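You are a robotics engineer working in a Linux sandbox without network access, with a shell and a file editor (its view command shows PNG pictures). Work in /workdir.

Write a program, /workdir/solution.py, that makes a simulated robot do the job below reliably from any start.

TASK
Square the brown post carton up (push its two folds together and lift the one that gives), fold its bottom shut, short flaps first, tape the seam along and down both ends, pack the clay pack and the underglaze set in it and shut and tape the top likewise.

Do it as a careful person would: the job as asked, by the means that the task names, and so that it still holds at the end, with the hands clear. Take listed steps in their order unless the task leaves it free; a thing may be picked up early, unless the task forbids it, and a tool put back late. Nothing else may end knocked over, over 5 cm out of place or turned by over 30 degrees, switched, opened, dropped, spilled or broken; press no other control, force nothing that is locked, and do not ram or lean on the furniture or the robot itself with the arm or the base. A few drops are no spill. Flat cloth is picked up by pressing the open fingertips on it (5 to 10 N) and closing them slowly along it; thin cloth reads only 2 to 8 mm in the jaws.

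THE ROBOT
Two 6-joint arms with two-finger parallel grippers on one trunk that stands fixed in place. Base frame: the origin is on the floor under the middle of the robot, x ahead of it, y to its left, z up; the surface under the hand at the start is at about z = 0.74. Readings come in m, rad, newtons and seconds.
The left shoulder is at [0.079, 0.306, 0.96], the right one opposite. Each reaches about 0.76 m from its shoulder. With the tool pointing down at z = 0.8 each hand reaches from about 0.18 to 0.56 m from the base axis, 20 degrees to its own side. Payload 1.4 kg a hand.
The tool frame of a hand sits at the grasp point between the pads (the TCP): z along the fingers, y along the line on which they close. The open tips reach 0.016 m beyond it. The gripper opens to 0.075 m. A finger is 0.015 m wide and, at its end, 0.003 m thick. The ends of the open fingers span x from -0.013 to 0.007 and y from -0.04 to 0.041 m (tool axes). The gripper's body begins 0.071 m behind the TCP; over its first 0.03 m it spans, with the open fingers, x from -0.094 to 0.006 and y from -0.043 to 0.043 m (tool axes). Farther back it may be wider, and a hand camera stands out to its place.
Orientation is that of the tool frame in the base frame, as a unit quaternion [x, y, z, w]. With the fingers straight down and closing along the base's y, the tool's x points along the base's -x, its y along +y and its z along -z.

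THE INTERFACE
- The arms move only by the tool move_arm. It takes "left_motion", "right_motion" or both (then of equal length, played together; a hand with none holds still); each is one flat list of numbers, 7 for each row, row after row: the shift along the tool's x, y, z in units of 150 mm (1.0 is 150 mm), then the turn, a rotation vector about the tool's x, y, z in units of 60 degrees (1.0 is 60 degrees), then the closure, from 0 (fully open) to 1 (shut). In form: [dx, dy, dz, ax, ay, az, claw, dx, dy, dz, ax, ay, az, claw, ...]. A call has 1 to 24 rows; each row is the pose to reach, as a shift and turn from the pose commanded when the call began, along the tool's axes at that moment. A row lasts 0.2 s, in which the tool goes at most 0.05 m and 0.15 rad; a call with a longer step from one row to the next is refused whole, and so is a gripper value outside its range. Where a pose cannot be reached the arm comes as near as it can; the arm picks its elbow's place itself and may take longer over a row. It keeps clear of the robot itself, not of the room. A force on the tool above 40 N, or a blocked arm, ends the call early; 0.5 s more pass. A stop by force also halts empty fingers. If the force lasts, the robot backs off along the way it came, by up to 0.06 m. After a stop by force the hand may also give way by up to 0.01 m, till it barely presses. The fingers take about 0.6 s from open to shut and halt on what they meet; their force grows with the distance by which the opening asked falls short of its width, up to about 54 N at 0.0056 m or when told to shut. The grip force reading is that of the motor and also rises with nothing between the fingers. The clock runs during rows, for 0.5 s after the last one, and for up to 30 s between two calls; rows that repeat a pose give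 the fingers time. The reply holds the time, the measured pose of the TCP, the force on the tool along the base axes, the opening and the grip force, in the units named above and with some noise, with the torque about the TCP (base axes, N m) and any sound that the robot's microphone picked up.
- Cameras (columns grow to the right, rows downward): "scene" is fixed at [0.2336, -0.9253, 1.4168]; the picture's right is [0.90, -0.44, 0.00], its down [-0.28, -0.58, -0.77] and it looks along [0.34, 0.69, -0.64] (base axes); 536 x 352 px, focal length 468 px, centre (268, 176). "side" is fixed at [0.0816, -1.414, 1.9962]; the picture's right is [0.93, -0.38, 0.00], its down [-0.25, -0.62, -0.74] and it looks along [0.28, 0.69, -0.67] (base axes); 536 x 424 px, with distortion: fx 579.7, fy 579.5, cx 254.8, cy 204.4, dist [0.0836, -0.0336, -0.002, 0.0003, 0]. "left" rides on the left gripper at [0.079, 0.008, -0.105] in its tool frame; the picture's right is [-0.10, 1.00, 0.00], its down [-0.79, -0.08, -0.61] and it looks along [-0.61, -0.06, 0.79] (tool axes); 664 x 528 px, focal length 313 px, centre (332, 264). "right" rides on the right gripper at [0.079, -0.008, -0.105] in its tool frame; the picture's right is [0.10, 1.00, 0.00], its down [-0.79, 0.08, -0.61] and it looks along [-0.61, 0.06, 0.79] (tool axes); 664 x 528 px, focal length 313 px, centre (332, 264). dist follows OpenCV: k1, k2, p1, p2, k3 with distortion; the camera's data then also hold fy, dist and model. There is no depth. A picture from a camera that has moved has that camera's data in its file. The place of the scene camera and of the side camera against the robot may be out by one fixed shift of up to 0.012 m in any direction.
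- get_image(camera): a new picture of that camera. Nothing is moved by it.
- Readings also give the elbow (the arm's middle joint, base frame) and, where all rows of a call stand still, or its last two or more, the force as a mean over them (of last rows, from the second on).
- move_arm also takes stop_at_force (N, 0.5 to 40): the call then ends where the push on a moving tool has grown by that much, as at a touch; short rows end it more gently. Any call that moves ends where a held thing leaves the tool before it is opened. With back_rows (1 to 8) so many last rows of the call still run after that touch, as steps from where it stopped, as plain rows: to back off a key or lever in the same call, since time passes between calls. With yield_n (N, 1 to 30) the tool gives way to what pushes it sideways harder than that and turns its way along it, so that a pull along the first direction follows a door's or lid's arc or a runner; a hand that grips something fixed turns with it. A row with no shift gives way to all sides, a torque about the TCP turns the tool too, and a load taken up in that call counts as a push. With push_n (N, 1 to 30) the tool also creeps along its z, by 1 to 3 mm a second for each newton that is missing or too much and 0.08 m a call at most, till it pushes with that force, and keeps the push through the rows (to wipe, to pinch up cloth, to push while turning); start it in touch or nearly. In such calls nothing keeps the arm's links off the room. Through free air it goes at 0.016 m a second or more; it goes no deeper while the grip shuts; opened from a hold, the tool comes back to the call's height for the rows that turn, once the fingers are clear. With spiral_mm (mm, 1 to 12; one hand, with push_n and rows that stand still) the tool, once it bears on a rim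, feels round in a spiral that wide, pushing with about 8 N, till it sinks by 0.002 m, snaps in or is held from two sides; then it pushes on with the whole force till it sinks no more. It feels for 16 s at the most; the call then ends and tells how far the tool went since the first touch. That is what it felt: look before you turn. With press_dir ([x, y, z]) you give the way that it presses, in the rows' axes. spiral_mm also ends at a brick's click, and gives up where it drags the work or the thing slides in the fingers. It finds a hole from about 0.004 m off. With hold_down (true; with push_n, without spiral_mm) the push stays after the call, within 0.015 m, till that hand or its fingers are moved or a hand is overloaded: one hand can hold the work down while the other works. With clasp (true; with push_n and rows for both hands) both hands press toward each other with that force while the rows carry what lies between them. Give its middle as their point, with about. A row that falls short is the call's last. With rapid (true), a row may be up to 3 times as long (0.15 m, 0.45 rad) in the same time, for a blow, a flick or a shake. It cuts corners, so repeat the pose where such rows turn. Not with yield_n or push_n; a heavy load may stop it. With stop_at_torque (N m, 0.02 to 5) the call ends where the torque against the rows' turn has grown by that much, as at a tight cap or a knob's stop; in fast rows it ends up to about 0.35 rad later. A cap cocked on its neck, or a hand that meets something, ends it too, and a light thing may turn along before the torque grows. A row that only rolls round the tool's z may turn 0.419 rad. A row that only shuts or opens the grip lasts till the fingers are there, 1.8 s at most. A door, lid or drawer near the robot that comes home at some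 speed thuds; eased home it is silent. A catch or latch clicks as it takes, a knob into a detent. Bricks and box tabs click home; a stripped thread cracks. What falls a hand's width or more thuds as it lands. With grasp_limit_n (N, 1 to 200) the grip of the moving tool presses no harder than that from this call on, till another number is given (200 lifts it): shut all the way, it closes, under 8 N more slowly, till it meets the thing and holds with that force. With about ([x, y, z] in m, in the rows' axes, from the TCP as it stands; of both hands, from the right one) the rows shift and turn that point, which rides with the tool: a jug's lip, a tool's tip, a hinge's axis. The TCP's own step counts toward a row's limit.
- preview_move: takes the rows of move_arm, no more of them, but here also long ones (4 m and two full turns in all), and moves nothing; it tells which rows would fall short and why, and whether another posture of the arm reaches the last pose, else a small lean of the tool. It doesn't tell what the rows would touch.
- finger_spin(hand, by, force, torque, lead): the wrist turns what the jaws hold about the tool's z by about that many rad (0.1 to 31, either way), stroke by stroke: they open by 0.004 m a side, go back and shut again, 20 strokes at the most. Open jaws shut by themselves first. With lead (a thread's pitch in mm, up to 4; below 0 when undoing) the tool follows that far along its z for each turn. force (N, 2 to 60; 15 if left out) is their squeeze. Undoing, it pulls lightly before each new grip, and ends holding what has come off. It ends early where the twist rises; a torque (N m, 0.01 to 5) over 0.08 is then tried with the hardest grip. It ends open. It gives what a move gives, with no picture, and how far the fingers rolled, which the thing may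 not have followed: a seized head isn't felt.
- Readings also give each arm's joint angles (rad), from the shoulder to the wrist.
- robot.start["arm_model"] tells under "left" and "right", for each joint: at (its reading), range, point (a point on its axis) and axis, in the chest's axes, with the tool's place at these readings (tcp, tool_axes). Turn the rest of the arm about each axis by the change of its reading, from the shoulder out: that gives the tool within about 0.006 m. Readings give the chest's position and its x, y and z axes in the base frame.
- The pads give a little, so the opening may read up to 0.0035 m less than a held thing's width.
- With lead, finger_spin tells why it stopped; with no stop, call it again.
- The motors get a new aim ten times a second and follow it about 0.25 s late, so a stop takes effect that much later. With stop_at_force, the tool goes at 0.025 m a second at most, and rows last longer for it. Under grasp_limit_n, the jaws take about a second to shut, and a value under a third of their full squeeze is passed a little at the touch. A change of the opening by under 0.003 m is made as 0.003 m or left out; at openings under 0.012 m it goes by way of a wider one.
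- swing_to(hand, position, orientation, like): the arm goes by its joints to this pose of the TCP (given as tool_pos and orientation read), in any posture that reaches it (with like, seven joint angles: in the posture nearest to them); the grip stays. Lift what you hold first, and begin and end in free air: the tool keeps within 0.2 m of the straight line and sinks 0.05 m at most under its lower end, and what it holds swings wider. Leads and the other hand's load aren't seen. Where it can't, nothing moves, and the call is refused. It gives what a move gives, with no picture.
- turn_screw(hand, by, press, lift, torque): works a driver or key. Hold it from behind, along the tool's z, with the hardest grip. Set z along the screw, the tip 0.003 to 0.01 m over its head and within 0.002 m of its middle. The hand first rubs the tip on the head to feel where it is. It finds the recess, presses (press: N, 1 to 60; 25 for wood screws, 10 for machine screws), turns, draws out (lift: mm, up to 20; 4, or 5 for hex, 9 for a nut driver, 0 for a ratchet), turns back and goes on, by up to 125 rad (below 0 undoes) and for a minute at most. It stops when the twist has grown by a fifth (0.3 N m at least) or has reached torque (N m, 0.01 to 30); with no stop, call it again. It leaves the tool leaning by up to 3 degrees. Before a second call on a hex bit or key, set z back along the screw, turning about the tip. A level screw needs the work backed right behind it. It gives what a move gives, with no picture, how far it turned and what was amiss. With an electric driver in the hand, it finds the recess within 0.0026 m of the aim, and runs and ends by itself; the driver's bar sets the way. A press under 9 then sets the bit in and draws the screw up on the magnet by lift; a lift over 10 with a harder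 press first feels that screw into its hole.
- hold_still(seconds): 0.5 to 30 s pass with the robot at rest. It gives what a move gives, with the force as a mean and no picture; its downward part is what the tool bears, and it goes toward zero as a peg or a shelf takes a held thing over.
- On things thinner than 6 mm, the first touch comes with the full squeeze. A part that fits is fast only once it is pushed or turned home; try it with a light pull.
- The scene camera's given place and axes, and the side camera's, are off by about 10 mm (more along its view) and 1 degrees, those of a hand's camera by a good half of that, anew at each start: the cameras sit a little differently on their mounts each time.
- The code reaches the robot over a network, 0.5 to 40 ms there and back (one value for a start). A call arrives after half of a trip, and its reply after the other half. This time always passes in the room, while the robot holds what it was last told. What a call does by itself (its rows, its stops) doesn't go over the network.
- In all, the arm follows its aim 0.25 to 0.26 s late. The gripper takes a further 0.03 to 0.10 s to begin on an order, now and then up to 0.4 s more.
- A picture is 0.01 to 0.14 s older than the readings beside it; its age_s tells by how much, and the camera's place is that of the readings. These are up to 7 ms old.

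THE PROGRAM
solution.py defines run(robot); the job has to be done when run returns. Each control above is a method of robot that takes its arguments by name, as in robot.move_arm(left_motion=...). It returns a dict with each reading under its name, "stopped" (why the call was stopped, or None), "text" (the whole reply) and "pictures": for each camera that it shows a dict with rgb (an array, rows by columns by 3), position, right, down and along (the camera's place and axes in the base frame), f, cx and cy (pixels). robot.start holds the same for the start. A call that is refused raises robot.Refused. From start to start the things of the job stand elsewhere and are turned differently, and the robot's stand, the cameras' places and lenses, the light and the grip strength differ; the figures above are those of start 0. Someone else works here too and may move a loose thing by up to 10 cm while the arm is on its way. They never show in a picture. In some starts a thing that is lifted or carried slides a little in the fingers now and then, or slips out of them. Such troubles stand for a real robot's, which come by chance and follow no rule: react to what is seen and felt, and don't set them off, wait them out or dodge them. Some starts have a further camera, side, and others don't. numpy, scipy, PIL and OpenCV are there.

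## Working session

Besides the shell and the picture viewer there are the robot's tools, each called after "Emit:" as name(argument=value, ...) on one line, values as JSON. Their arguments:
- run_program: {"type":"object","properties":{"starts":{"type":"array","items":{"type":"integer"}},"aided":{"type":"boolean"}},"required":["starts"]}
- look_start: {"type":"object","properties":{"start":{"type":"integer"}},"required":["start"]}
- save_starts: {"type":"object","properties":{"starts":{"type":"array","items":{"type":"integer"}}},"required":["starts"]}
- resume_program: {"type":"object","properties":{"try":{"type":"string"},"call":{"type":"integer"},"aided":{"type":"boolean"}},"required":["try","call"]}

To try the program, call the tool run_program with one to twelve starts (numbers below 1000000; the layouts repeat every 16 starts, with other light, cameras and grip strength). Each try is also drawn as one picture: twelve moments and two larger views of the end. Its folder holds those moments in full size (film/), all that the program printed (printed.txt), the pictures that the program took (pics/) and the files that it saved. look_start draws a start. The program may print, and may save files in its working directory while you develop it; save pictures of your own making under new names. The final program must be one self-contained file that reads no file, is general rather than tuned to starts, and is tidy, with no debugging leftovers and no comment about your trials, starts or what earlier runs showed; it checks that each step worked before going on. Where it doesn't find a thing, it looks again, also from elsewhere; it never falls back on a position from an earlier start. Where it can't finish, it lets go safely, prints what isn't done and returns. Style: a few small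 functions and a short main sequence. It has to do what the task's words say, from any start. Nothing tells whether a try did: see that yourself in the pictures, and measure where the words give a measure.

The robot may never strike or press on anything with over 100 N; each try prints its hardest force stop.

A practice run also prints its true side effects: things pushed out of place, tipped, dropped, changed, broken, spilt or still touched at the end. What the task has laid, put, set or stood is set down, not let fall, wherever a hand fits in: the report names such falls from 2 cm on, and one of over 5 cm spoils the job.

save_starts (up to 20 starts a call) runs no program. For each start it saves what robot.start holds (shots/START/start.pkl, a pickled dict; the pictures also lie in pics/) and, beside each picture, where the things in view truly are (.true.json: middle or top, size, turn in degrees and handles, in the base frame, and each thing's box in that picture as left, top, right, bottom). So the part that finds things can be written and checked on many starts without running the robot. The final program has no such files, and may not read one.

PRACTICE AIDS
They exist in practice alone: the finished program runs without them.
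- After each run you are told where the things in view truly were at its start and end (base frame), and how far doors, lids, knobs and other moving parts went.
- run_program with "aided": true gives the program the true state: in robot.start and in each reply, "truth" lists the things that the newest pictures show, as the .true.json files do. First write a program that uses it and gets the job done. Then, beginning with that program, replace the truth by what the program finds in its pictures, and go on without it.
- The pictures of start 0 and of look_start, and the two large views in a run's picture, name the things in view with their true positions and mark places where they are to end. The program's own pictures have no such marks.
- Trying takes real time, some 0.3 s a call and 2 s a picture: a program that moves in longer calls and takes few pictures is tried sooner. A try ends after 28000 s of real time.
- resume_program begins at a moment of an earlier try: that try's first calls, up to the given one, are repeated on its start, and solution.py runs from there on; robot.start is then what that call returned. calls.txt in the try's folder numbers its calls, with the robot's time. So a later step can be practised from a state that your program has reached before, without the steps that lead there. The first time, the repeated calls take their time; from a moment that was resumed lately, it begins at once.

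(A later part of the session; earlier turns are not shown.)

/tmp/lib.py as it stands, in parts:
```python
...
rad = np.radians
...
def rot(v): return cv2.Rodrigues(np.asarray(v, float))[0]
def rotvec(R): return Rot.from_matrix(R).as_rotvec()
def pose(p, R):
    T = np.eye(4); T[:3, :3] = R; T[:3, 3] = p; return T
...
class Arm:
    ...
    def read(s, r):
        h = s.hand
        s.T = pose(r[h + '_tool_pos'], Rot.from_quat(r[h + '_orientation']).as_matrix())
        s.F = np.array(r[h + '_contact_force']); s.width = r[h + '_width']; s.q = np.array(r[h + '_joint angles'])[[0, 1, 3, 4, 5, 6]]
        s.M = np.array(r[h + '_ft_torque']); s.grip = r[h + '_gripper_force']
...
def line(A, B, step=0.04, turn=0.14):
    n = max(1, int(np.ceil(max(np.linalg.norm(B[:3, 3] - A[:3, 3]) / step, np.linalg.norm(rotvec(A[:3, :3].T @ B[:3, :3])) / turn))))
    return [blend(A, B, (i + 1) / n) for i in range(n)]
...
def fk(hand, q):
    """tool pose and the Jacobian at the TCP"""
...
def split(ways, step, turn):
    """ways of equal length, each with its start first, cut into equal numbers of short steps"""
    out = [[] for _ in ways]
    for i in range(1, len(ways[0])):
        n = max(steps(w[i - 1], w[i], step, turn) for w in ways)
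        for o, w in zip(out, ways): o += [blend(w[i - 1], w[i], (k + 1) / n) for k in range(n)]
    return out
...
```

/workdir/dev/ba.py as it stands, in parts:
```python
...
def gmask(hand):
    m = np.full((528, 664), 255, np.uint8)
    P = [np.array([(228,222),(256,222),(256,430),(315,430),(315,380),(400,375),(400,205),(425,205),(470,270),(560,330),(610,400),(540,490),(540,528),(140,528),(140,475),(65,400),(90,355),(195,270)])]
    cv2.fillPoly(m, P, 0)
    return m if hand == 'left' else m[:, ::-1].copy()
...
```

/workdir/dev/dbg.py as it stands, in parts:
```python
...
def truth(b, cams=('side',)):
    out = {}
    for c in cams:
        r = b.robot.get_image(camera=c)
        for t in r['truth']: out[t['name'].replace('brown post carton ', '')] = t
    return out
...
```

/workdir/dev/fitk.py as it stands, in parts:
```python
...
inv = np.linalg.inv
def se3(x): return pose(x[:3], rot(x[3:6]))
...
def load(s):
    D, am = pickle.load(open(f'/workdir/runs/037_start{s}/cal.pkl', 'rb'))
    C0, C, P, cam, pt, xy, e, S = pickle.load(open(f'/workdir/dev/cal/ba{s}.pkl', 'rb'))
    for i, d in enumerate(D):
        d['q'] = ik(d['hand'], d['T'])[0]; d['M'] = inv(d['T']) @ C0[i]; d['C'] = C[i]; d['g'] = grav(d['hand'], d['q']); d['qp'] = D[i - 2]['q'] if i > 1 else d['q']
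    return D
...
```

```bash
cd /workdir/dev; cat > fit2.py <<'E'
exec(open('/workdir/dev/fitk.py').read().split("if __name__")[0])
def fit(D, S, terms, geo=0.0, show=False, Q=(0.0003, rad(0.07))):
    n = 12 + 6 * len(terms) + 9
    N = len(D); Lw = np.linalg.cholesky(inv(inv(S + np.diag(np.tile([1e4] * 3 + [365] * 3, N))) + np.diag(np.tile([Q[0] ** 2] * 3 + [Q[1] ** 2] * 3, N)))).T
    def model(d, x):
        y = x[7 + n * (d['hand'] == 'right'):][:n]
        q = d['q'] + y[:6]
        for k, t in enumerate(terms): q = q + y[12 + 6 * k:18 + 6 * k] * t(d)
        T = fk(d['hand'], q)[0]; sh = np.array([0.06, 0.3 if d['hand'] == 'left' else -0.3, 0.96])
        T[:3, 3] -= sh; T = se3(y[-9:-3]) @ T; T[:3, 3] += sh
        return T @ d['M'] @ se3(y[6:12])
    def res(x, raw=False):
        W = se3(x[:6]); out = []
        for d in D:
            Cm = model(d, x)
            Cw = d['C'].copy(); Cw[:3, 3] = (Cw[:3, 3] - [0.3, 0, 1.1]) * (1 + x[6]); Cw = W @ Cw; Cw[:3, 3] += [0.3, 0, 1.1]
            out.append(np.r_[(Cw[:3, 3] - Cm[:3, 3]), rotvec(Cw[:3, :3] @ Cm[:3, :3].T)])
        out = np.array(out)
        if raw: return out * np.r_[[1000] * 3, [57.3] * 3]
        return np.r_[Lw @ out.ravel(), x[7:] / np.tile([0.04] * 6 + [0.006] * 3 + [0.015] * 3 + [0.02] * (n - 21) + [geo * 0.005 + 1e-7] * 3 + [geo * 0.02 + 1e-7] * 3 + [1] * 3, 2)]
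    r = least_squares(res, np.zeros(7 + 2 * n), x_scale='jac'); x = r.x; o = res(x, True); sd = np.sqrt(np.diag(inv(r.jac.T @ r.jac)))
    print('cost', round(2 * r.cost), 'med', np.median(abs(o), 0).round(2), 'W', (x[:3] * 1000).round(1), np.degrees(x[3:6]).round(2), x[6].round(4))
    for h in (0, 1):
        y = x[7 + n * h:][:n]; print('  dq', np.degrees(y[:6]).round(2), 'mount', (y[6:9] * 1000).round(1), np.degrees(y[9:12]).round(2), *[np.degrees(y[12 + 6 * k:18 + 6 * k]).round(2) for k in range(len(terms))], 'base', (y[-9:-6] * 1000).round(1), np.degrees(y[-6:-3]).round(2))
    if show:
        for d, r in zip(D, o): print(d['hand'][0], d['q'].round(2), d['g'].round(2), r.round(2))
    return x
def plane(s, x):
    C0, C, P, cam, pt, xy, e, S = pickle.load(open(f'/workdir/dev/cal/ba{s}.pkl', 'rb'))
    P = (P - [0.3, 0, 1.1]) * (1 + x[6]); P = P @ rot(x[3:6]).T + x[:3] + [0.3, 0, 1.1]
    good = np.bincount(pt, e < 1) >= 4
    k = good & (abs(P[:, 2] - 0.745) < 0.04) & (P[:, 0] > 0.2) & (P[:, 0] < 0.75) & (abs(P[:, 1]) < 0.6)
    p = P[k]; A = np.c_[p[:, 0] - 0.45, p[:, 1] + 0.1, np.ones(len(p))]
    r = least_squares(lambda a: (A @ a - p[:, 2]) / 0.001, [0, 0, np.median(p[:, 2])], loss='cauchy')
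    print('  plane', len(p), np.degrees(r.x[:2]).round(2), r.x[2].round(4), (abs(r.fun) < 2).sum())
    return P, good
if __name__ == '__main__':
  for s in (3, 4, 5):
    D = load(s); print('start', s); S = pickle.load(open(f'/workdir/dev/cal/ba{s}.pkl', 'rb'))[-1]
    plane(s, fit(D, S, []))
    plane(s, fit(D, S, [lambda d: d['g'], lambda d: np.sign(d['qc'] - d['q'])]))
    plane(s, fit(D, S, [lambda d: d['g'], lambda d: np.sign(d['qc'] - d['q'])], 1))
E
python3 fit2.py
```

```text
start 3
cost 797 med [1.51 1.77 4.2  0.77 0.62 0.16] W [-10.3  -9.    1.7] [ 0.74  3.94 -2.35] -0.0003
  dq [ 3.09 -0.13 -1.03  3.02  0.27 -2.7 ] mount [ 2.6 -1.6 -1.7] [ 0.21 -0.18  0.23] base [-0.  0.  0.] [-0. -0. -0.]
  dq [-3.22 -0.73  1.67  8.93 -2.16 -1.11] mount [-3.4  5.1  2.2] [ 0.23  0.04 -0.51] base [ 0. -0. -0.] [-0.  0. -0.]
  plane 287 [-0.48 -1.13] 0.7554 109
cost 452 med [0.91 0.84 3.82 0.87 0.66 0.19] W [-9.7 -9.5 -2.1] [ 0.66  4.05 -2.6 ] 0.0004
  dq [ 3.31  0.12 -1.3   2.36  0.38 -2.7 ] mount [ 2.3 -2.2 -1.2] [ 0.21 -0.21  0.23] [-0.    0.01  0.13  0.09 -0.12 -0.13] [-0.12 -0.   -0.   -0.01  0.01 -0.03] base [-0.  0.  0.] [-0. -0. -0.]
  dq [-3.36 -1.04  1.75  8.75 -2.31 -1.32] mount [-3.5  3.   4.5] [ 0.28  0.03 -0.33] [ 0.    0.08 -0.01  0.89  2.41 -1.12] [-0.06 -0.05  0.04 -0.01  0.02 -0.06] base [ 0. -0. -0.] [-0.  0. -0.]
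  plane 338 [-1.88  1.53] 0.7635 71
cost 287 med [0.61 0.83 1.41 0.17 0.13 0.17] W [-10.8  -6.7  -0.9] [-0.12  3.7  -2.53] 0.0006
  dq [ 2.5   0.24  0.21  1.56  0.38 -2.79] mount [ 2.3 -3.9 -0. ] [ 0.23 -0.21  0.22] [0.   0.03 0.03 0.34 0.73 0.46] [-0.1  -0.01 -0.   -0.01  0.   -0.01] base [-1.3 -0.2  5.3] [-1.51 -0.14 -0.62]
  dq [-2.62 -1.7   0.83  9.66 -2.21 -1.42] mount [-3.3  4.9  1.7] [ 0.16 -0.05 -0.29] [-0.    0.08  0.01  0.56  0.95  0.26] [-0.08 -0.07  0.03 -0.01 -0.   -0.03] base [ 1.3  0.2 -5.3] [-1.81  0.23 -0.66]
  plane 326 [-1.07  0.95] 0.7675 66
start 4
cost 462 med [0.4  0.61 0.52 0.1  0.1  0.13] W [ 2.  -5.3  1.2] [ 0.36 -0.29 -0.73] 0.0034
  dq [ 1.38  0.06 -0.19 -1.15  1.03  0.32] mount [3.1 2.7 1.7] [ 0.06 -0.01 -0.23] base [-0.  0.  0.] [ 0.  0. -0.]
  dq [-1.67  0.02  0.37  0.81 -1.68 -1.62] mount [ 1.1  1.1 -0.2] [-0.15 -0.13 -0.35] base [ 0. -0. -0.] [-0. -0. -0.]
  plane 352 [-1.12 -0.08] 0.753 155
cost 201 med [0.18 0.23 0.25 0.03 0.05 0.06] W [ 2.3 -5.  -1.2] [ 0.42 -0.1  -0.72] 0.0028
  dq [ 1.27  0.1  -0.91 -1.28  0.87  0.26] mount [2.9 2.2 1.7] [-0.02 -0.01 -0.22] [-0.    0.04  0.15  0.07  0.63  1.98] [-0.14 -0.02 -0.01 -0.01 -0.08 -0.08] base [-0.  0.  0.] [ 0.  0. -0.]
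  dq [-1.63 -0.26  0.64  0.42 -1.81 -1.56] mount [0.7 0.3 0.4] [-0.13 -0.16 -0.36] [-0.    0.07 -0.01  0.53  0.76  0.89] [-0.11 -0.05  0.    0.04  0.01 -0.05] base [ 0. -0. -0.] [-0. -0. -0.]
  plane 356 [-1.29 -0.04] 0.7501 156
cost 186 med [0.17 0.18 0.27 0.04 0.05 0.06] W [ 2.5 -4.1 -1.5] [ 0.37 -0.03 -0.57] 0.0026
  dq [ 0.89  0.01 -0.82 -1.39  0.84  0.29] mount [2.9 2.1 1.6] [-0.03 -0.01 -0.24] [0.   0.04 0.15 0.09 0.42 1.94] [-0.13 -0.02 -0.01  0.   -0.07 -0.08] base [-0.9  0.3  0.3] [ 0.04  0.22 -0.22]
  dq [-1.18 -0.17  0.44  0.49 -1.89 -1.5 ] mount [0.8 0.2 0.6] [-0.11 -0.15 -0.34] [0.   0.07 0.02 0.48 0.89 0.89] [-0.11 -0.04  0.01  0.04 -0.01 -0.05] base [ 0.9 -0.3 -0.3] [-0.19 -0.11 -0.29]
  plane 355 [-1.38 -0.08] 0.7498 155
start 5
cost 303 med [0.33 0.51 0.42 0.14 0.08 0.12] W [ 7.2 -6.8 -1.1] [-0.55 -1.65  0.55] -0.011
  dq [ 0.62  0.41  0.3  -3.62 -1.51  2.11] mount [-4.   3.4  1.5] [-0.24 -0.09 -0.15] base [-0.  0. -0.] [ 0.  0. -0.]
  dq [-0.94  0.75  0.4  -1.9   0.43 -3.53] mount [4.3 5.9 5.3] [-0.22  0.1  -0.82] base [ 0. -0.  0.] [-0. -0. -0.]
  plane 173 [0.04 0.06] 0.748 57
cost 153 med [0.3  0.36 0.57 0.13 0.08 0.07] W [ 7.4 -6.7 -3. ] [-0.51 -1.46  0.53] -0.0128
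  dq [ 0.49  0.18 -0.91 -3.46 -1.68  2.02] mount [-4.3  2.3  2.9] [-0.33 -0.11 -0.15] [-0.    0.05  0.21  0.11  1.2   1.16] [-0.08  0.01 -0.01 -0.03  0.02 -0.01] base [-0. -0. -0.] [ 0.  0. -0.]
  dq [-0.94  0.46  0.48 -2.21  0.4  -3.41] mount [4.1 5.  6.2] [-0.22  0.1  -0.85] [0.   0.05 0.03 0.31 0.26 2.16] [-0.05 -0.03 -0.    0.01  0.01 -0.01] base [0. 0. 0.] [-0. -0. -0.]
  plane 173 [-0.15  0.09] 0.7462 57
cost 130 med [0.27 0.33 0.5  0.07 0.05 0.08] W [ 7.3 -6.3 -2.6] [-0.46 -1.53  0.6 ] -0.0124
  dq [ 0.33  0.08 -1.09 -3.35 -1.74  2.09] mount [-4.1  2.6  2.4] [-0.36 -0.1  -0.15] [0.   0.04 0.21 0.08 0.86 1.04] [-0.08  0.01 -0.   -0.02  0.04 -0.01] base [-0.5  0.4 -0.3] [ 0.21  0.2  -0.08]
  dq [-0.68  0.61  0.44 -2.33  0.31 -3.35] mount [4.1 4.6 6.8] [-0.17  0.13 -0.84] [0.   0.05 0.06 0.34 0.63 1.96] [-0.05 -0.02  0.01  0.01 -0.   -0.01] base [ 0.5 -0.4  0.3] [-0.07 -0.36 -0.17]
  plane 173 [-0.07  0.15] 0.7465 57
```

```bash
cd /workdir/dev; cat > pl.py <<'E'
exec(open('/workdir/dev/fit2.py').read().split("if __name__")[0])
out=[]
for s in (4, 5):
    D = load(s); S = pickle.load(open(f'/workdir/dev/cal/ba{s}.pkl', 'rb'))[-1]
    P, good = plane(s, fit(D, S, [lambda d: d['g'], lambda d: np.sign(d['qc'] - d['q'])]))
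    k = good & (abs(P[:, 2] - 0.755) < 0.04) & (P[:, 0] > 0.2) & (P[:, 0] < 0.8) & (abs(P[:, 1]) < 0.6)
    im=np.full((420,700,3),255,np.uint8)
    for p in P[k]:
        c=cv2.applyColorMap(np.uint8([[np.clip((p[2]-0.735)/0.03*255,0,255)]]),cv2.COLORMAP_JET)[0,0]
        cv2.circle(im,(int(300-p[1]*700),int((0.8-p[0])*700)),3,[int(v) for v in c],-1)
    im2=np.full((300,700,3),255,np.uint8)
    for z in (0.74,0.75,0.76,0.774): cv2.line(im2,(0,int((0.79-z)*5000)),(700,int((0.79-z)*5000)),(200,200,200))
    for p in P[k]: cv2.circle(im2,(int((p[0]-0.2)*1100),int((0.79-p[2])*5000)),1,(0,0,255) if p[1]>0.08 else (255,0,0),-1)
    out.append(np.vstack([im,im2]))
cv2.imwrite('../v/a.png',np.hstack(out))
E
python3 pl.py
```

```text
Traceback (most recent call last):
  File "/workdir/dev/pl.py", line 1, in <module>
    exec(open('/workdir/dev/fit2.py').read().split("if __name__")[0])
    ~~~~^^^^^^^^^^^^^^^^^^^^^^^^^^^^^^^^^^^^^^^^^^^^^^^^^^^^^^^^^^^^^
  File "<string>", line 1
    exec(open('/workdir/dev/fitk.py').read().split("
                                                   ^
SyntaxError: unterminated string literal (detected at line 1)
```

View /workdir/v/a.png

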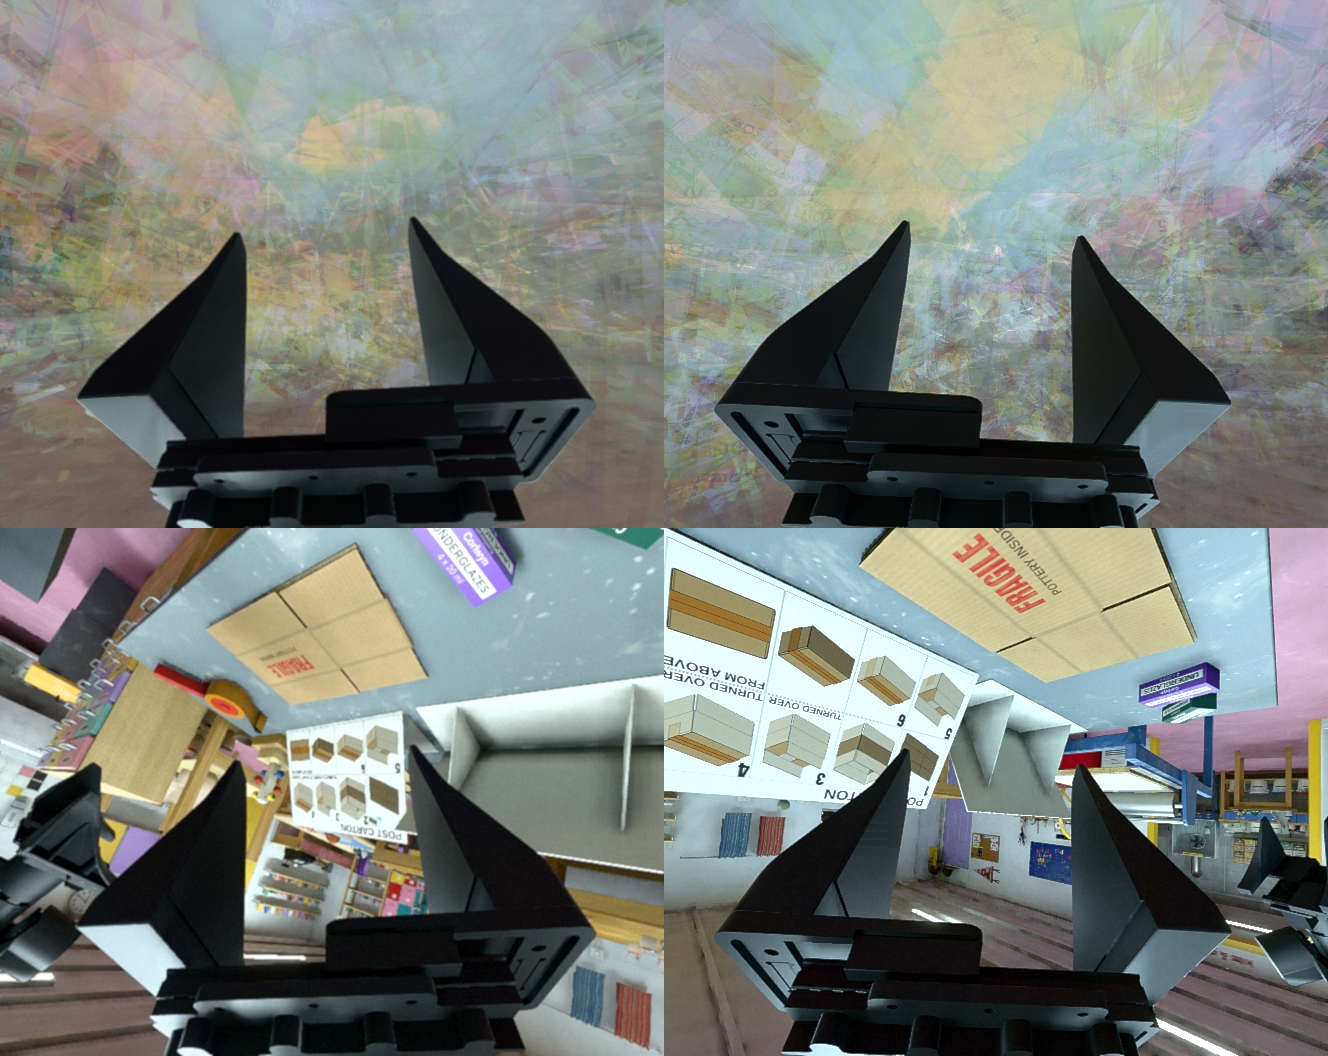

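```bash
cd /workdir/dev; sed -i '1s/.*/from fitk import */' fit2.py; sed -i '1s/.*/from fit2 import */' pl.py; python3 pl.py
```

```text
cost 201 med [0.18 0.23 0.25 0.03 0.05 0.06] W [ 2.3 -5.  -1.2] [ 0.42 -0.1  -0.72] 0.0028
  dq [ 1.27  0.1  -0.91 -1.28  0.87  0.26] mount [2.9 2.2 1.7] [-0.02 -0.01 -0.22] [-0.    0.04  0.15  0.07  0.63  1.98] [-0.14 -0.02 -0.01 -0.01 -0.08 -0.08] base [-0.  0.  0.] [ 0.  0. -0.]
  dq [-1.63 -0.26  0.64  0.42 -1.81 -1.56] mount [0.7 0.3 0.4] [-0.13 -0.16 -0.36] [-0.    0.07 -0.01  0.53  0.76  0.89] [-0.11 -0.05  0.    0.04  0.01 -0.05] base [ 0. -0. -0.] [-0. -0. -0.]
  plane 356 [-1.29 -0.04] 0.7501 156
cost 153 med [0.3  0.36 0.57 0.13 0.08 0.07] W [ 7.4 -6.7 -3. ] [-0.51 -1.46  0.53] -0.0128
  dq [ 0.49  0.18 -0.91 -3.46 -1.68  2.02] mount [-4.3  2.3  2.9] [-0.33 -0.11 -0.15] [-0.    0.05  0.21  0.11  1.2   1.16] [-0.08  0.01 -0.01 -0.03  0.02 -0.01] base [-0. -0. -0.] [ 0.  0. -0.]
  dq [-0.94  0.46  0.48 -2.21  0.4  -3.41] mount [4.1 5.  6.2] [-0.22  0.1  -0.85] [0.   0.05 0.03 0.31 0.26 2.16] [-0.05 -0.03 -0.    0.01  0.01 -0.01] base [0. 0. 0.] [-0. -0. -0.]
  plane 173 [-0.15  0.09] 0.7462 57
```

View /workdir/v/a.png

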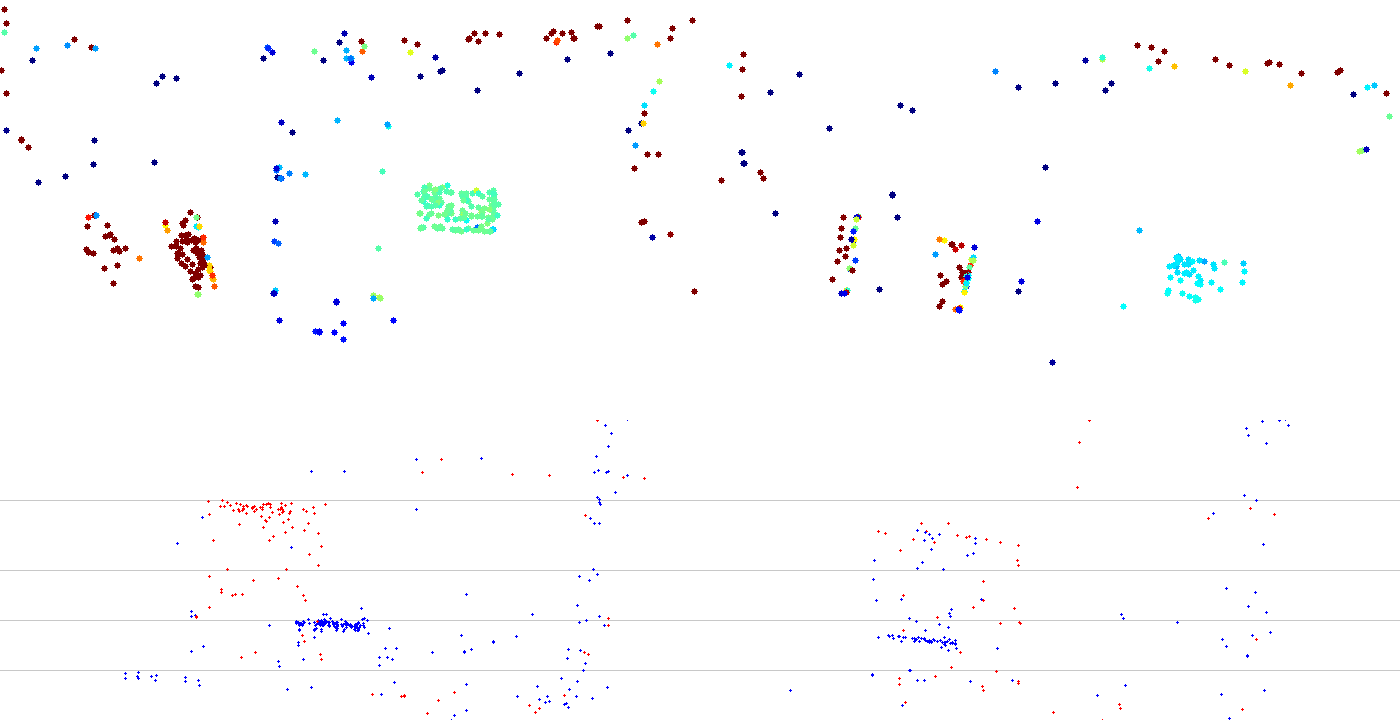

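```bash
cd /workdir/dev; python3 - <<'E'
import pickle, glob, numpy as np, json
for d in ('031_start4','033_start4'):
    print(sorted(glob.glob('../runs/'+d+'/*'))[:12])
E
cat > flatv.py <<'E'
from fit2 import *
D = load(4); S = pickle.load(open('cal/ba4.pkl', 'rb'))[-1]
x = fit(D, S, [lambda d: d['g']])
def world(C):
    C = C.copy(); C[:3, 3] = (C[:3, 3] - [0.3, 0, 1.1]) * (1 + x[6]); C = se3(x[:6]) @ C; C[:3, 3] += [0.3, 0, 1.1]; return C
from ba import gmask
gx, gy = np.meshgrid(np.arange(0.1, -0.75, -0.0007), np.arange(0.72, 0.3, -0.0007))
acc = []
for d in D:
    C = world(d['C']); p = d['pic']
    P = (np.stack([gy, gx, np.full_like(gx, 0.747)], -1) - C[:3, 3]) @ C[:3, :3]
    u = (P[..., 0] / P[..., 2] * p['f'] + p['cx'] - 0.5).astype(np.float32); v = (P[..., 1] / P[..., 2] * p['f'] + p['cy'] - 0.5).astype(np.float32)
    im = cv2.remap(p['rgb'], u, v, cv2.INTER_LINEAR).astype(np.float32); m = (cv2.remap(gmask(d['hand']), u, v, cv2.INTER_NEAREST) > 0) & (P[..., 2] > 0)
    im[~m] = np.nan; acc.append(im)
cv2.imwrite('../v/a.png', np.nan_to_num(np.nanmedian(acc[1::2], 0)).astype(np.uint8)[:, :, ::-1])
E
python3 flatv.py 2>&1 | tail -1
```

```text
['../runs/031_start4/calls.txt', '../runs/031_start4/ck_ready.pkl', '../runs/031_start4/film', '../runs/031_start4/film.png', '../runs/031_start4/log.pkl', '../runs/031_start4/pics', '../runs/031_start4/printed.txt', '../runs/031_start4/solution.py']
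['../runs/033_start4/calls.txt', '../runs/033_start4/ck_down.pkl', '../runs/033_start4/ck_end.pkl', '../runs/033_start4/ck_mid.pkl', '../runs/033_start4/ck_ready.pkl', '../runs/033_start4/film', '../runs/033_start4/film.png', '../runs/033_start4/log.pkl', '../runs/033_start4/pics', '../runs/033_start4/printed.txt', '../runs/033_start4/solution.py']
  dq [-1.69 -0.42  0.74  0.46 -1.76 -1.54] mount [0.9 0.1 0.6] [-0.13 -0.16 -0.34] [-0.    0.07 -0.    0.46  0.52  2.21] base [ 0. -0. -0.] [-0. -0. -0.]
```

View /workdir/v/a.png

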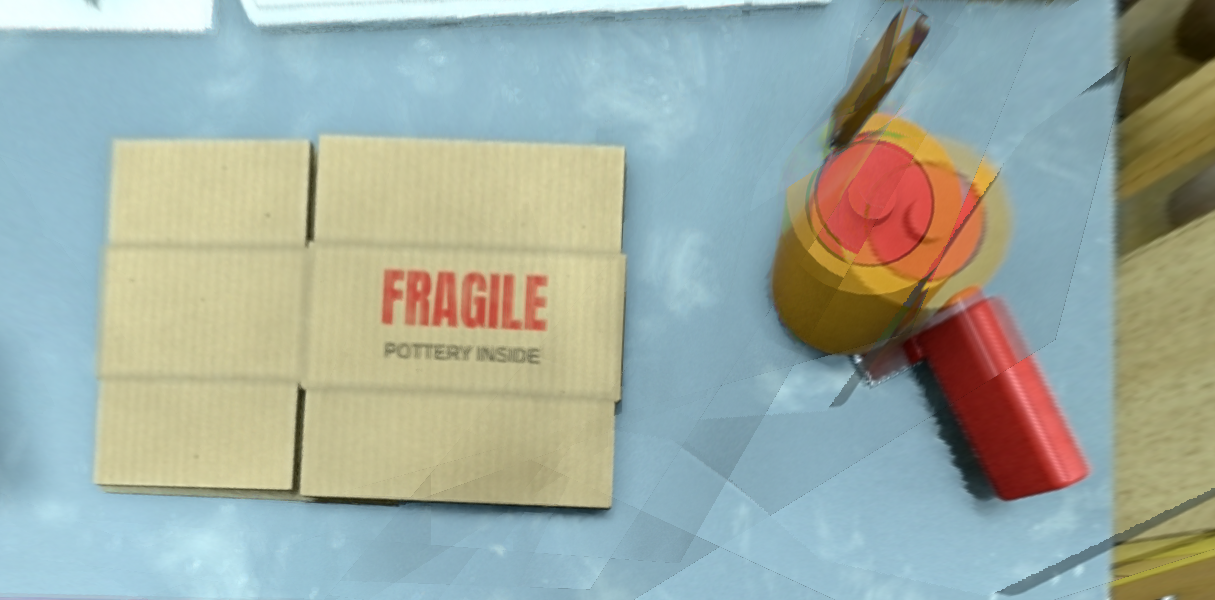

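```bash
cd /workdir/dev; ls ../runs/033_start4/pics/*.png | xargs -n1 basename | tr '\n' ' '; python3 mon.py 033 right,left 3 0.66
```

```text
198_scene.png 203_scene.png 204_side.png 211_scene.png 212_side.png 217_right.png 222_right.png 235_scene.png 237_scene.png 240_scene.png 242_scene.png 243_left.png 245_scene.png 247_scene.png 249_scene.png 251_scene.png 253_scene.png 255_scene.png 256_left.png /workdir/runs/033_start4 4 (696, 1314, 3)
```

View /workdir/v/a.png

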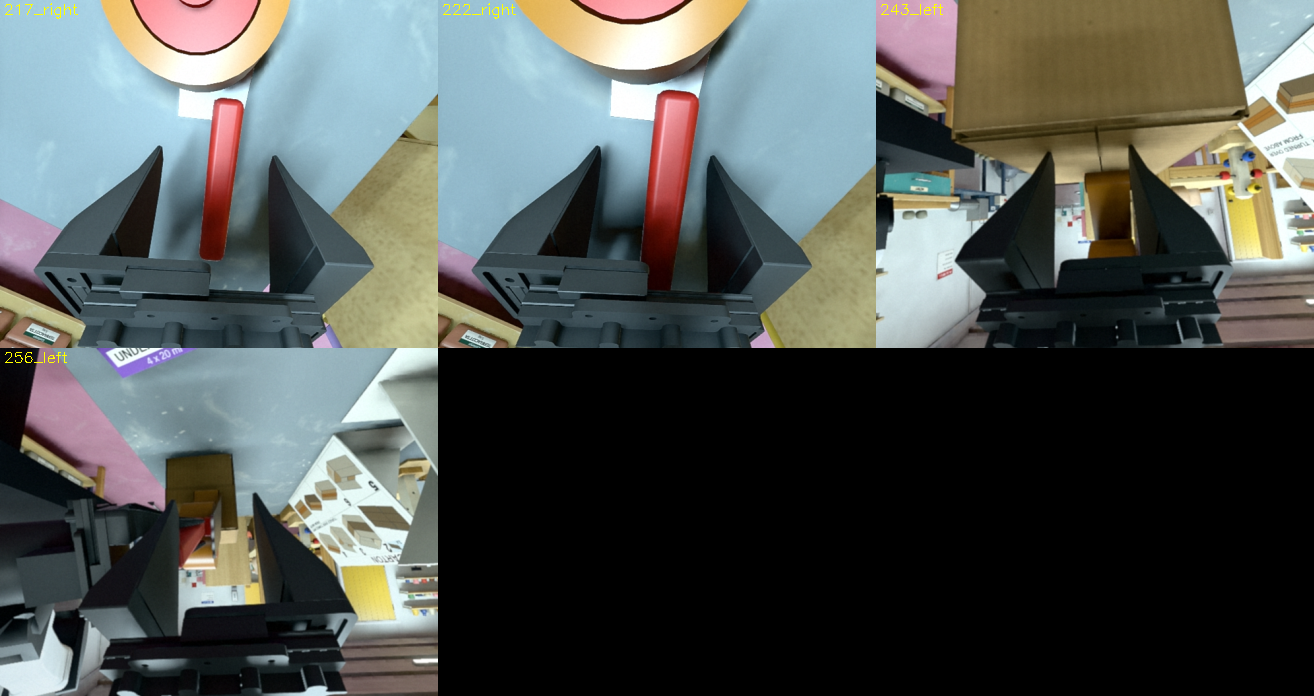

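```bash
cd /workdir/dev; cat > vis0.py <<'E'
from fit2 import *
from ba import gmask
class View:
    def __init__(s, pic, C, hand):
        s.rgb, s.C, s.f, s.c = pic['rgb'], C, pic['f'], np.array([pic['cx'], pic['cy']]) - 0.5
        r, g, b = np.log(cv2.GaussianBlur(s.rgb.astype(np.float32), (0, 0), 0.7) + 25).transpose(2, 0, 1)
        s.tone = np.dstack([r - b, 2 * g - r - b, 0.2 * (r + g + b)]); s.free = gmask(hand)
    def project(s, P):
        p = (P - s.C[:3, 3]) @ s.C[:3, :3]
        return p[..., :2] / np.maximum(p[..., 2:], 0.01) * s.f + s.c
def sample(im, uv, mode=cv2.INTER_LINEAR): return cv2.remap(im, uv.astype(np.float32), None, mode)
def put(T, P): return P @ T[:3, :3].T + T[:3, 3]
def block(lo, hi):
    c = np.array([[(lo, hi)[i >> k & 1][k] for k in range(3)] for i in range(8)], float)
    return c[[[0, 2, 3, 1], [4, 5, 7, 6], [0, 1, 5, 4], [2, 6, 7, 3], [0, 4, 6, 2], [1, 3, 7, 5]]]
def hidden(P, Q, eye):
    a, e1, e2 = Q[:, 0], Q[:, 1] - Q[:, 0], Q[:, 3] - Q[:, 0]
    M = np.linalg.inv(np.stack([e1, e2, np.cross(e1, e2)], 2))
    o = np.einsum('qij,qj->qi', M, eye - a); d = np.einsum('qij,nj->nqi', M, P - eye)
    t = -o[:, 2] / (d[..., 2] + 1e-12); h = o[:, :2] + t[..., None] * d[..., :2]
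    return ((t > 0) & (t < 1 - 0.002 / np.linalg.norm(P - eye, axis=1)[:, None]) & (h > 0).all(2) & (h < 1).all(2)).any(1)
def outline(Q, gap=0.006):
    n = np.maximum(1, np.linalg.norm(np.roll(Q, -1, 1) - Q, axis=2).ravel() / gap).astype(int)
    k = np.repeat(np.arange(len(n)), n); t = np.concatenate([(np.arange(m) + 0.5) / m for m in n])[:, None]
    def at(Q):
        A = Q.reshape(-1, 3)[k]; D = np.roll(Q, -1, 1).reshape(-1, 3)[k] - A
        return A + t * D, D
    return at
def seek(v, P, D, reach):
    uv = v.project(P); d = v.project(P + 0.01 * D) - uv; d /= np.linalg.norm(d, axis=1, keepdims=True) + 1e-9; n = d[:, ::-1] * [1, -1]
    s = np.arange(-reach - 1.5, reach + 2); at = uv[:, None] + s[:, None] * n[:, None]
    prof = sum(sample(v.tone, at + k * d[:, None]) for k in (-2, 0, 2)) / 3
    g = np.linalg.norm(np.diff(prof, axis=1), axis=2); s = s[1:] - 0.5
    ok = sample(v.free, at, cv2.INTER_NEAREST).min(1) > 0
    peak = (g[:, 1:-1] >= g[:, :-2]) & (g[:, 1:-1] >= g[:, 2:])
    j = (peak * np.minimum(g[:, 1:-1], 0.12) * np.exp(-(s[1:-1] / reach) ** 2)).argmax(1) + 1; i = np.arange(len(j))
    a, b, c = g[i, j - 1], g[i, j], g[i, j + 1]
    off = s[j] + np.clip(0.5 * (a - c) / np.minimum(a - 2 * b + c, -1e-6), -0.5, 0.5)
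    return uv + off[:, None] * n, n, ok * np.clip(b / 0.04 - 0.25, 0, 1) * peak[i, j - 1], ok
def snap(views, shape, x0, sigma, reaches=(12, 8, 5, 3, 2)):
    x = np.array(x0, float); at = outline(shape(x))
    for reach in reaches:
        Q = shape(x); P, D = at(Q); found = []
        for v in views:
            k = np.flatnonzero(~hidden(P, Q, v.C[:3, 3]))
            if len(k): found.append((v, k, *seek(v, P[k], D[k], reach)))
        def miss(x):
            P = at(shape(x))[0]
            return np.concatenate([((v.project(P[k]) - uv) * n).sum(1) for v, k, uv, n, w, ok in found])
        w = np.concatenate([f[4] for f in found])
        for _ in range(3):
            r = miss(x); J = np.array([(miss(x + 0.01 * e) - r) / 0.01 for e in np.diag(sigma)]).T
            W = 0.1 * w / (1 + (r / (0.25 * reach)) ** 2)
            x -= sigma * np.linalg.solve(J.T @ (W[:, None] * J) + np.eye(len(x)), J.T @ (W * r) + (x - x0) / sigma)
    ok = np.concatenate([f[5] for f in found])
    return x, (w * (abs(miss(x)) < 1.2)).sum() / ok.sum()
def draw(v, Q):
    im = v.rgb[:, :, ::-1].copy(); P, D = outline(Q, 0.004)(Q)
    for u in v.project(P[~hidden(P, Q, v.C[:3, 3])]):
        if abs(u).max() < 2000: im[np.clip(int(u[1] + .5), 0, 527), np.clip(int(u[0] + .5), 0, 663)] = (0, 255, 0)
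    return im
def flat(x, y, yaw, z=0.74): return pose([x, y, z], rot(Z * yaw))
E
cat > anch.py <<'E'
from vis0 import *
for s in (4, 5):
    D = load(s); S = pickle.load(open(f'cal/ba{s}.pkl', 'rb'))[-1]
    x = fit(D, S, [lambda d: d['g']])
    def world(C):
        C = C.copy(); C[:3, 3] = (C[:3, 3] - [0.3, 0, 1.1]) * (1 + x[6]); C = se3(x[:6]) @ C; C[:3, 3] += [0.3, 0, 1.1]; return C
    V = [View(d['pic'], world(d['C']), d['hand']) for d in D]
    t = {k['name']: k for d in D for k in d['truth']}
    for name in ('clay pack', 'underglaze set', 'brown post carton'):
        k = t[name]; print(k['centre'], k['yaw'], k['size'])
        if name[0] == 'b':
            def shape(p):
                sh = np.array([[-0.11, 0, 0.005], [0.04, 0, 0.011], [0.26, 0, 0.011]]); Q = []
                for a, b, l in ((sh[0] + [0.003, 0, 0], sh[1] - [0.003, 0, 0], 0.124), (sh[1] + [0.002, 0, 0], sh[2] - [0.002, 0, 0], 0.127)): Q.append([a - l * Y, b - l * Y, b + l * Y, a + l * Y])
                return put(flat(*p[:4]) @ pose([0, 0, 0], rot([p[4], p[5], 0])), np.array(Q) * [p[6], p[7], 1])
            p, q = snap(V, shape, [*k['centre'][:2], rad(k['yaw']), 0.74, 0, 0, 1, 1], np.array([.01, .01, .05, .01, .03, .03, .03, .03]))
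            print('   ', p[[0, 1, 3]], np.degrees(p[[2, 4, 5]]), p[6:], q)
        else:
            shape = lambda p: put(flat(*p[:4]), block([-p[4] / 2, -p[5] / 2, 0], [p[4] / 2, p[5] / 2, p[6]]))
            p, q = snap(V, shape, [*k['centre'][:2], rad(k['yaw']), 0.74, *k['size']], np.array([.01, .01, .05, .01, .003, .003, .003]))
            print('   ', p[[0, 1, 3]], np.degrees(p[2]), p[4:], q)
E
python3 anch.py
```

```text
cost 320 med [0.3  0.4  0.32 0.06 0.04 0.12] W [ 1.8 -5.3 -1.3] [ 0.42 -0.15 -0.77] 0.0021
  dq [ 1.35 -0.09 -0.67 -1.19  0.94  0.31] mount [3.  1.6 2.5] [ 0.02 -0.01 -0.22] [-0.    0.04  0.11  0.12  0.58  3.35] base [-0.  0.  0.] [ 0.  0. -0.]
  dq [-1.69 -0.42  0.74  0.46 -1.76 -1.54] mount [0.9 0.1 0.6] [-0.13 -0.16 -0.34] [-0.    0.07 -0.    0.46  0.52  2.21] base [ 0. -0. -0.] [-0. -0. -0.]
[0.441, 0.291, 0.757] -136.0 [0.1, 0.052, 0.034]
    [0.4443 0.2838 0.7387] -136.57422671255287 [0.0982 0.0512 0.031 ] 0.8388080245878068
[0.432, 0.163, 0.758] 16.0 [0.12, 0.045, 0.036]
    [0.4334 0.1568 0.7462] 14.935269124386416 [0.119  0.0454 0.0265] 0.8143121778350515
[0.503, -0.067, 0.742] -91.0 [0.22, 0.101, 0.004]
    [ 0.501  -0.0742  0.7372] [-92.6656  -0.4037  -0.0754] [1.0165 0.997 ] 0.7979915245075544
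cost 192 med [0.34 0.36 0.49 0.13 0.05 0.12] W [ 7.2 -6.7 -3.1] [-0.5  -1.44  0.53] -0.0122
  dq [ 0.49  0.1  -0.69 -3.41 -1.65  2.01] mount [-4.3  2.   3. ] [-0.29 -0.11 -0.16] [0.   0.05 0.17 0.16 1.05 1.94] base [-0.  0. -0.] [ 0.  0. -0.]
  dq [-0.94  0.49  0.38 -2.22  0.38 -3.42] mount [4.2 5.  6. ] [-0.2   0.08 -0.83] [-0.    0.05  0.05  0.3   0.22  2.36] base [ 0. -0.  0.] [-0. -0. -0.]
[0.401, 0.082, 0.757] 168.0 [0.1, 0.052, 0.034]
    [0.4073 0.077  0.7365] 166.73183837621627 [0.0972 0.0453 0.0326] 0.5569283343789835
[0.43, 0.246, 0.758] 173.0 [0.12, 0.045, 0.036]
    [0.4397 0.2435 0.7344] 172.00138820955436 [0.1192 0.0316 0.0325] 0.7507249763213009
[0.422, -0.138, 0.742] -101.0 [0.22, 0.101, 0.004]
    [ 0.4246 -0.1469  0.7329] [-102.0634   -1.1845   -0.4753] [1.0166 1.0012] 0.7383275351840577
```

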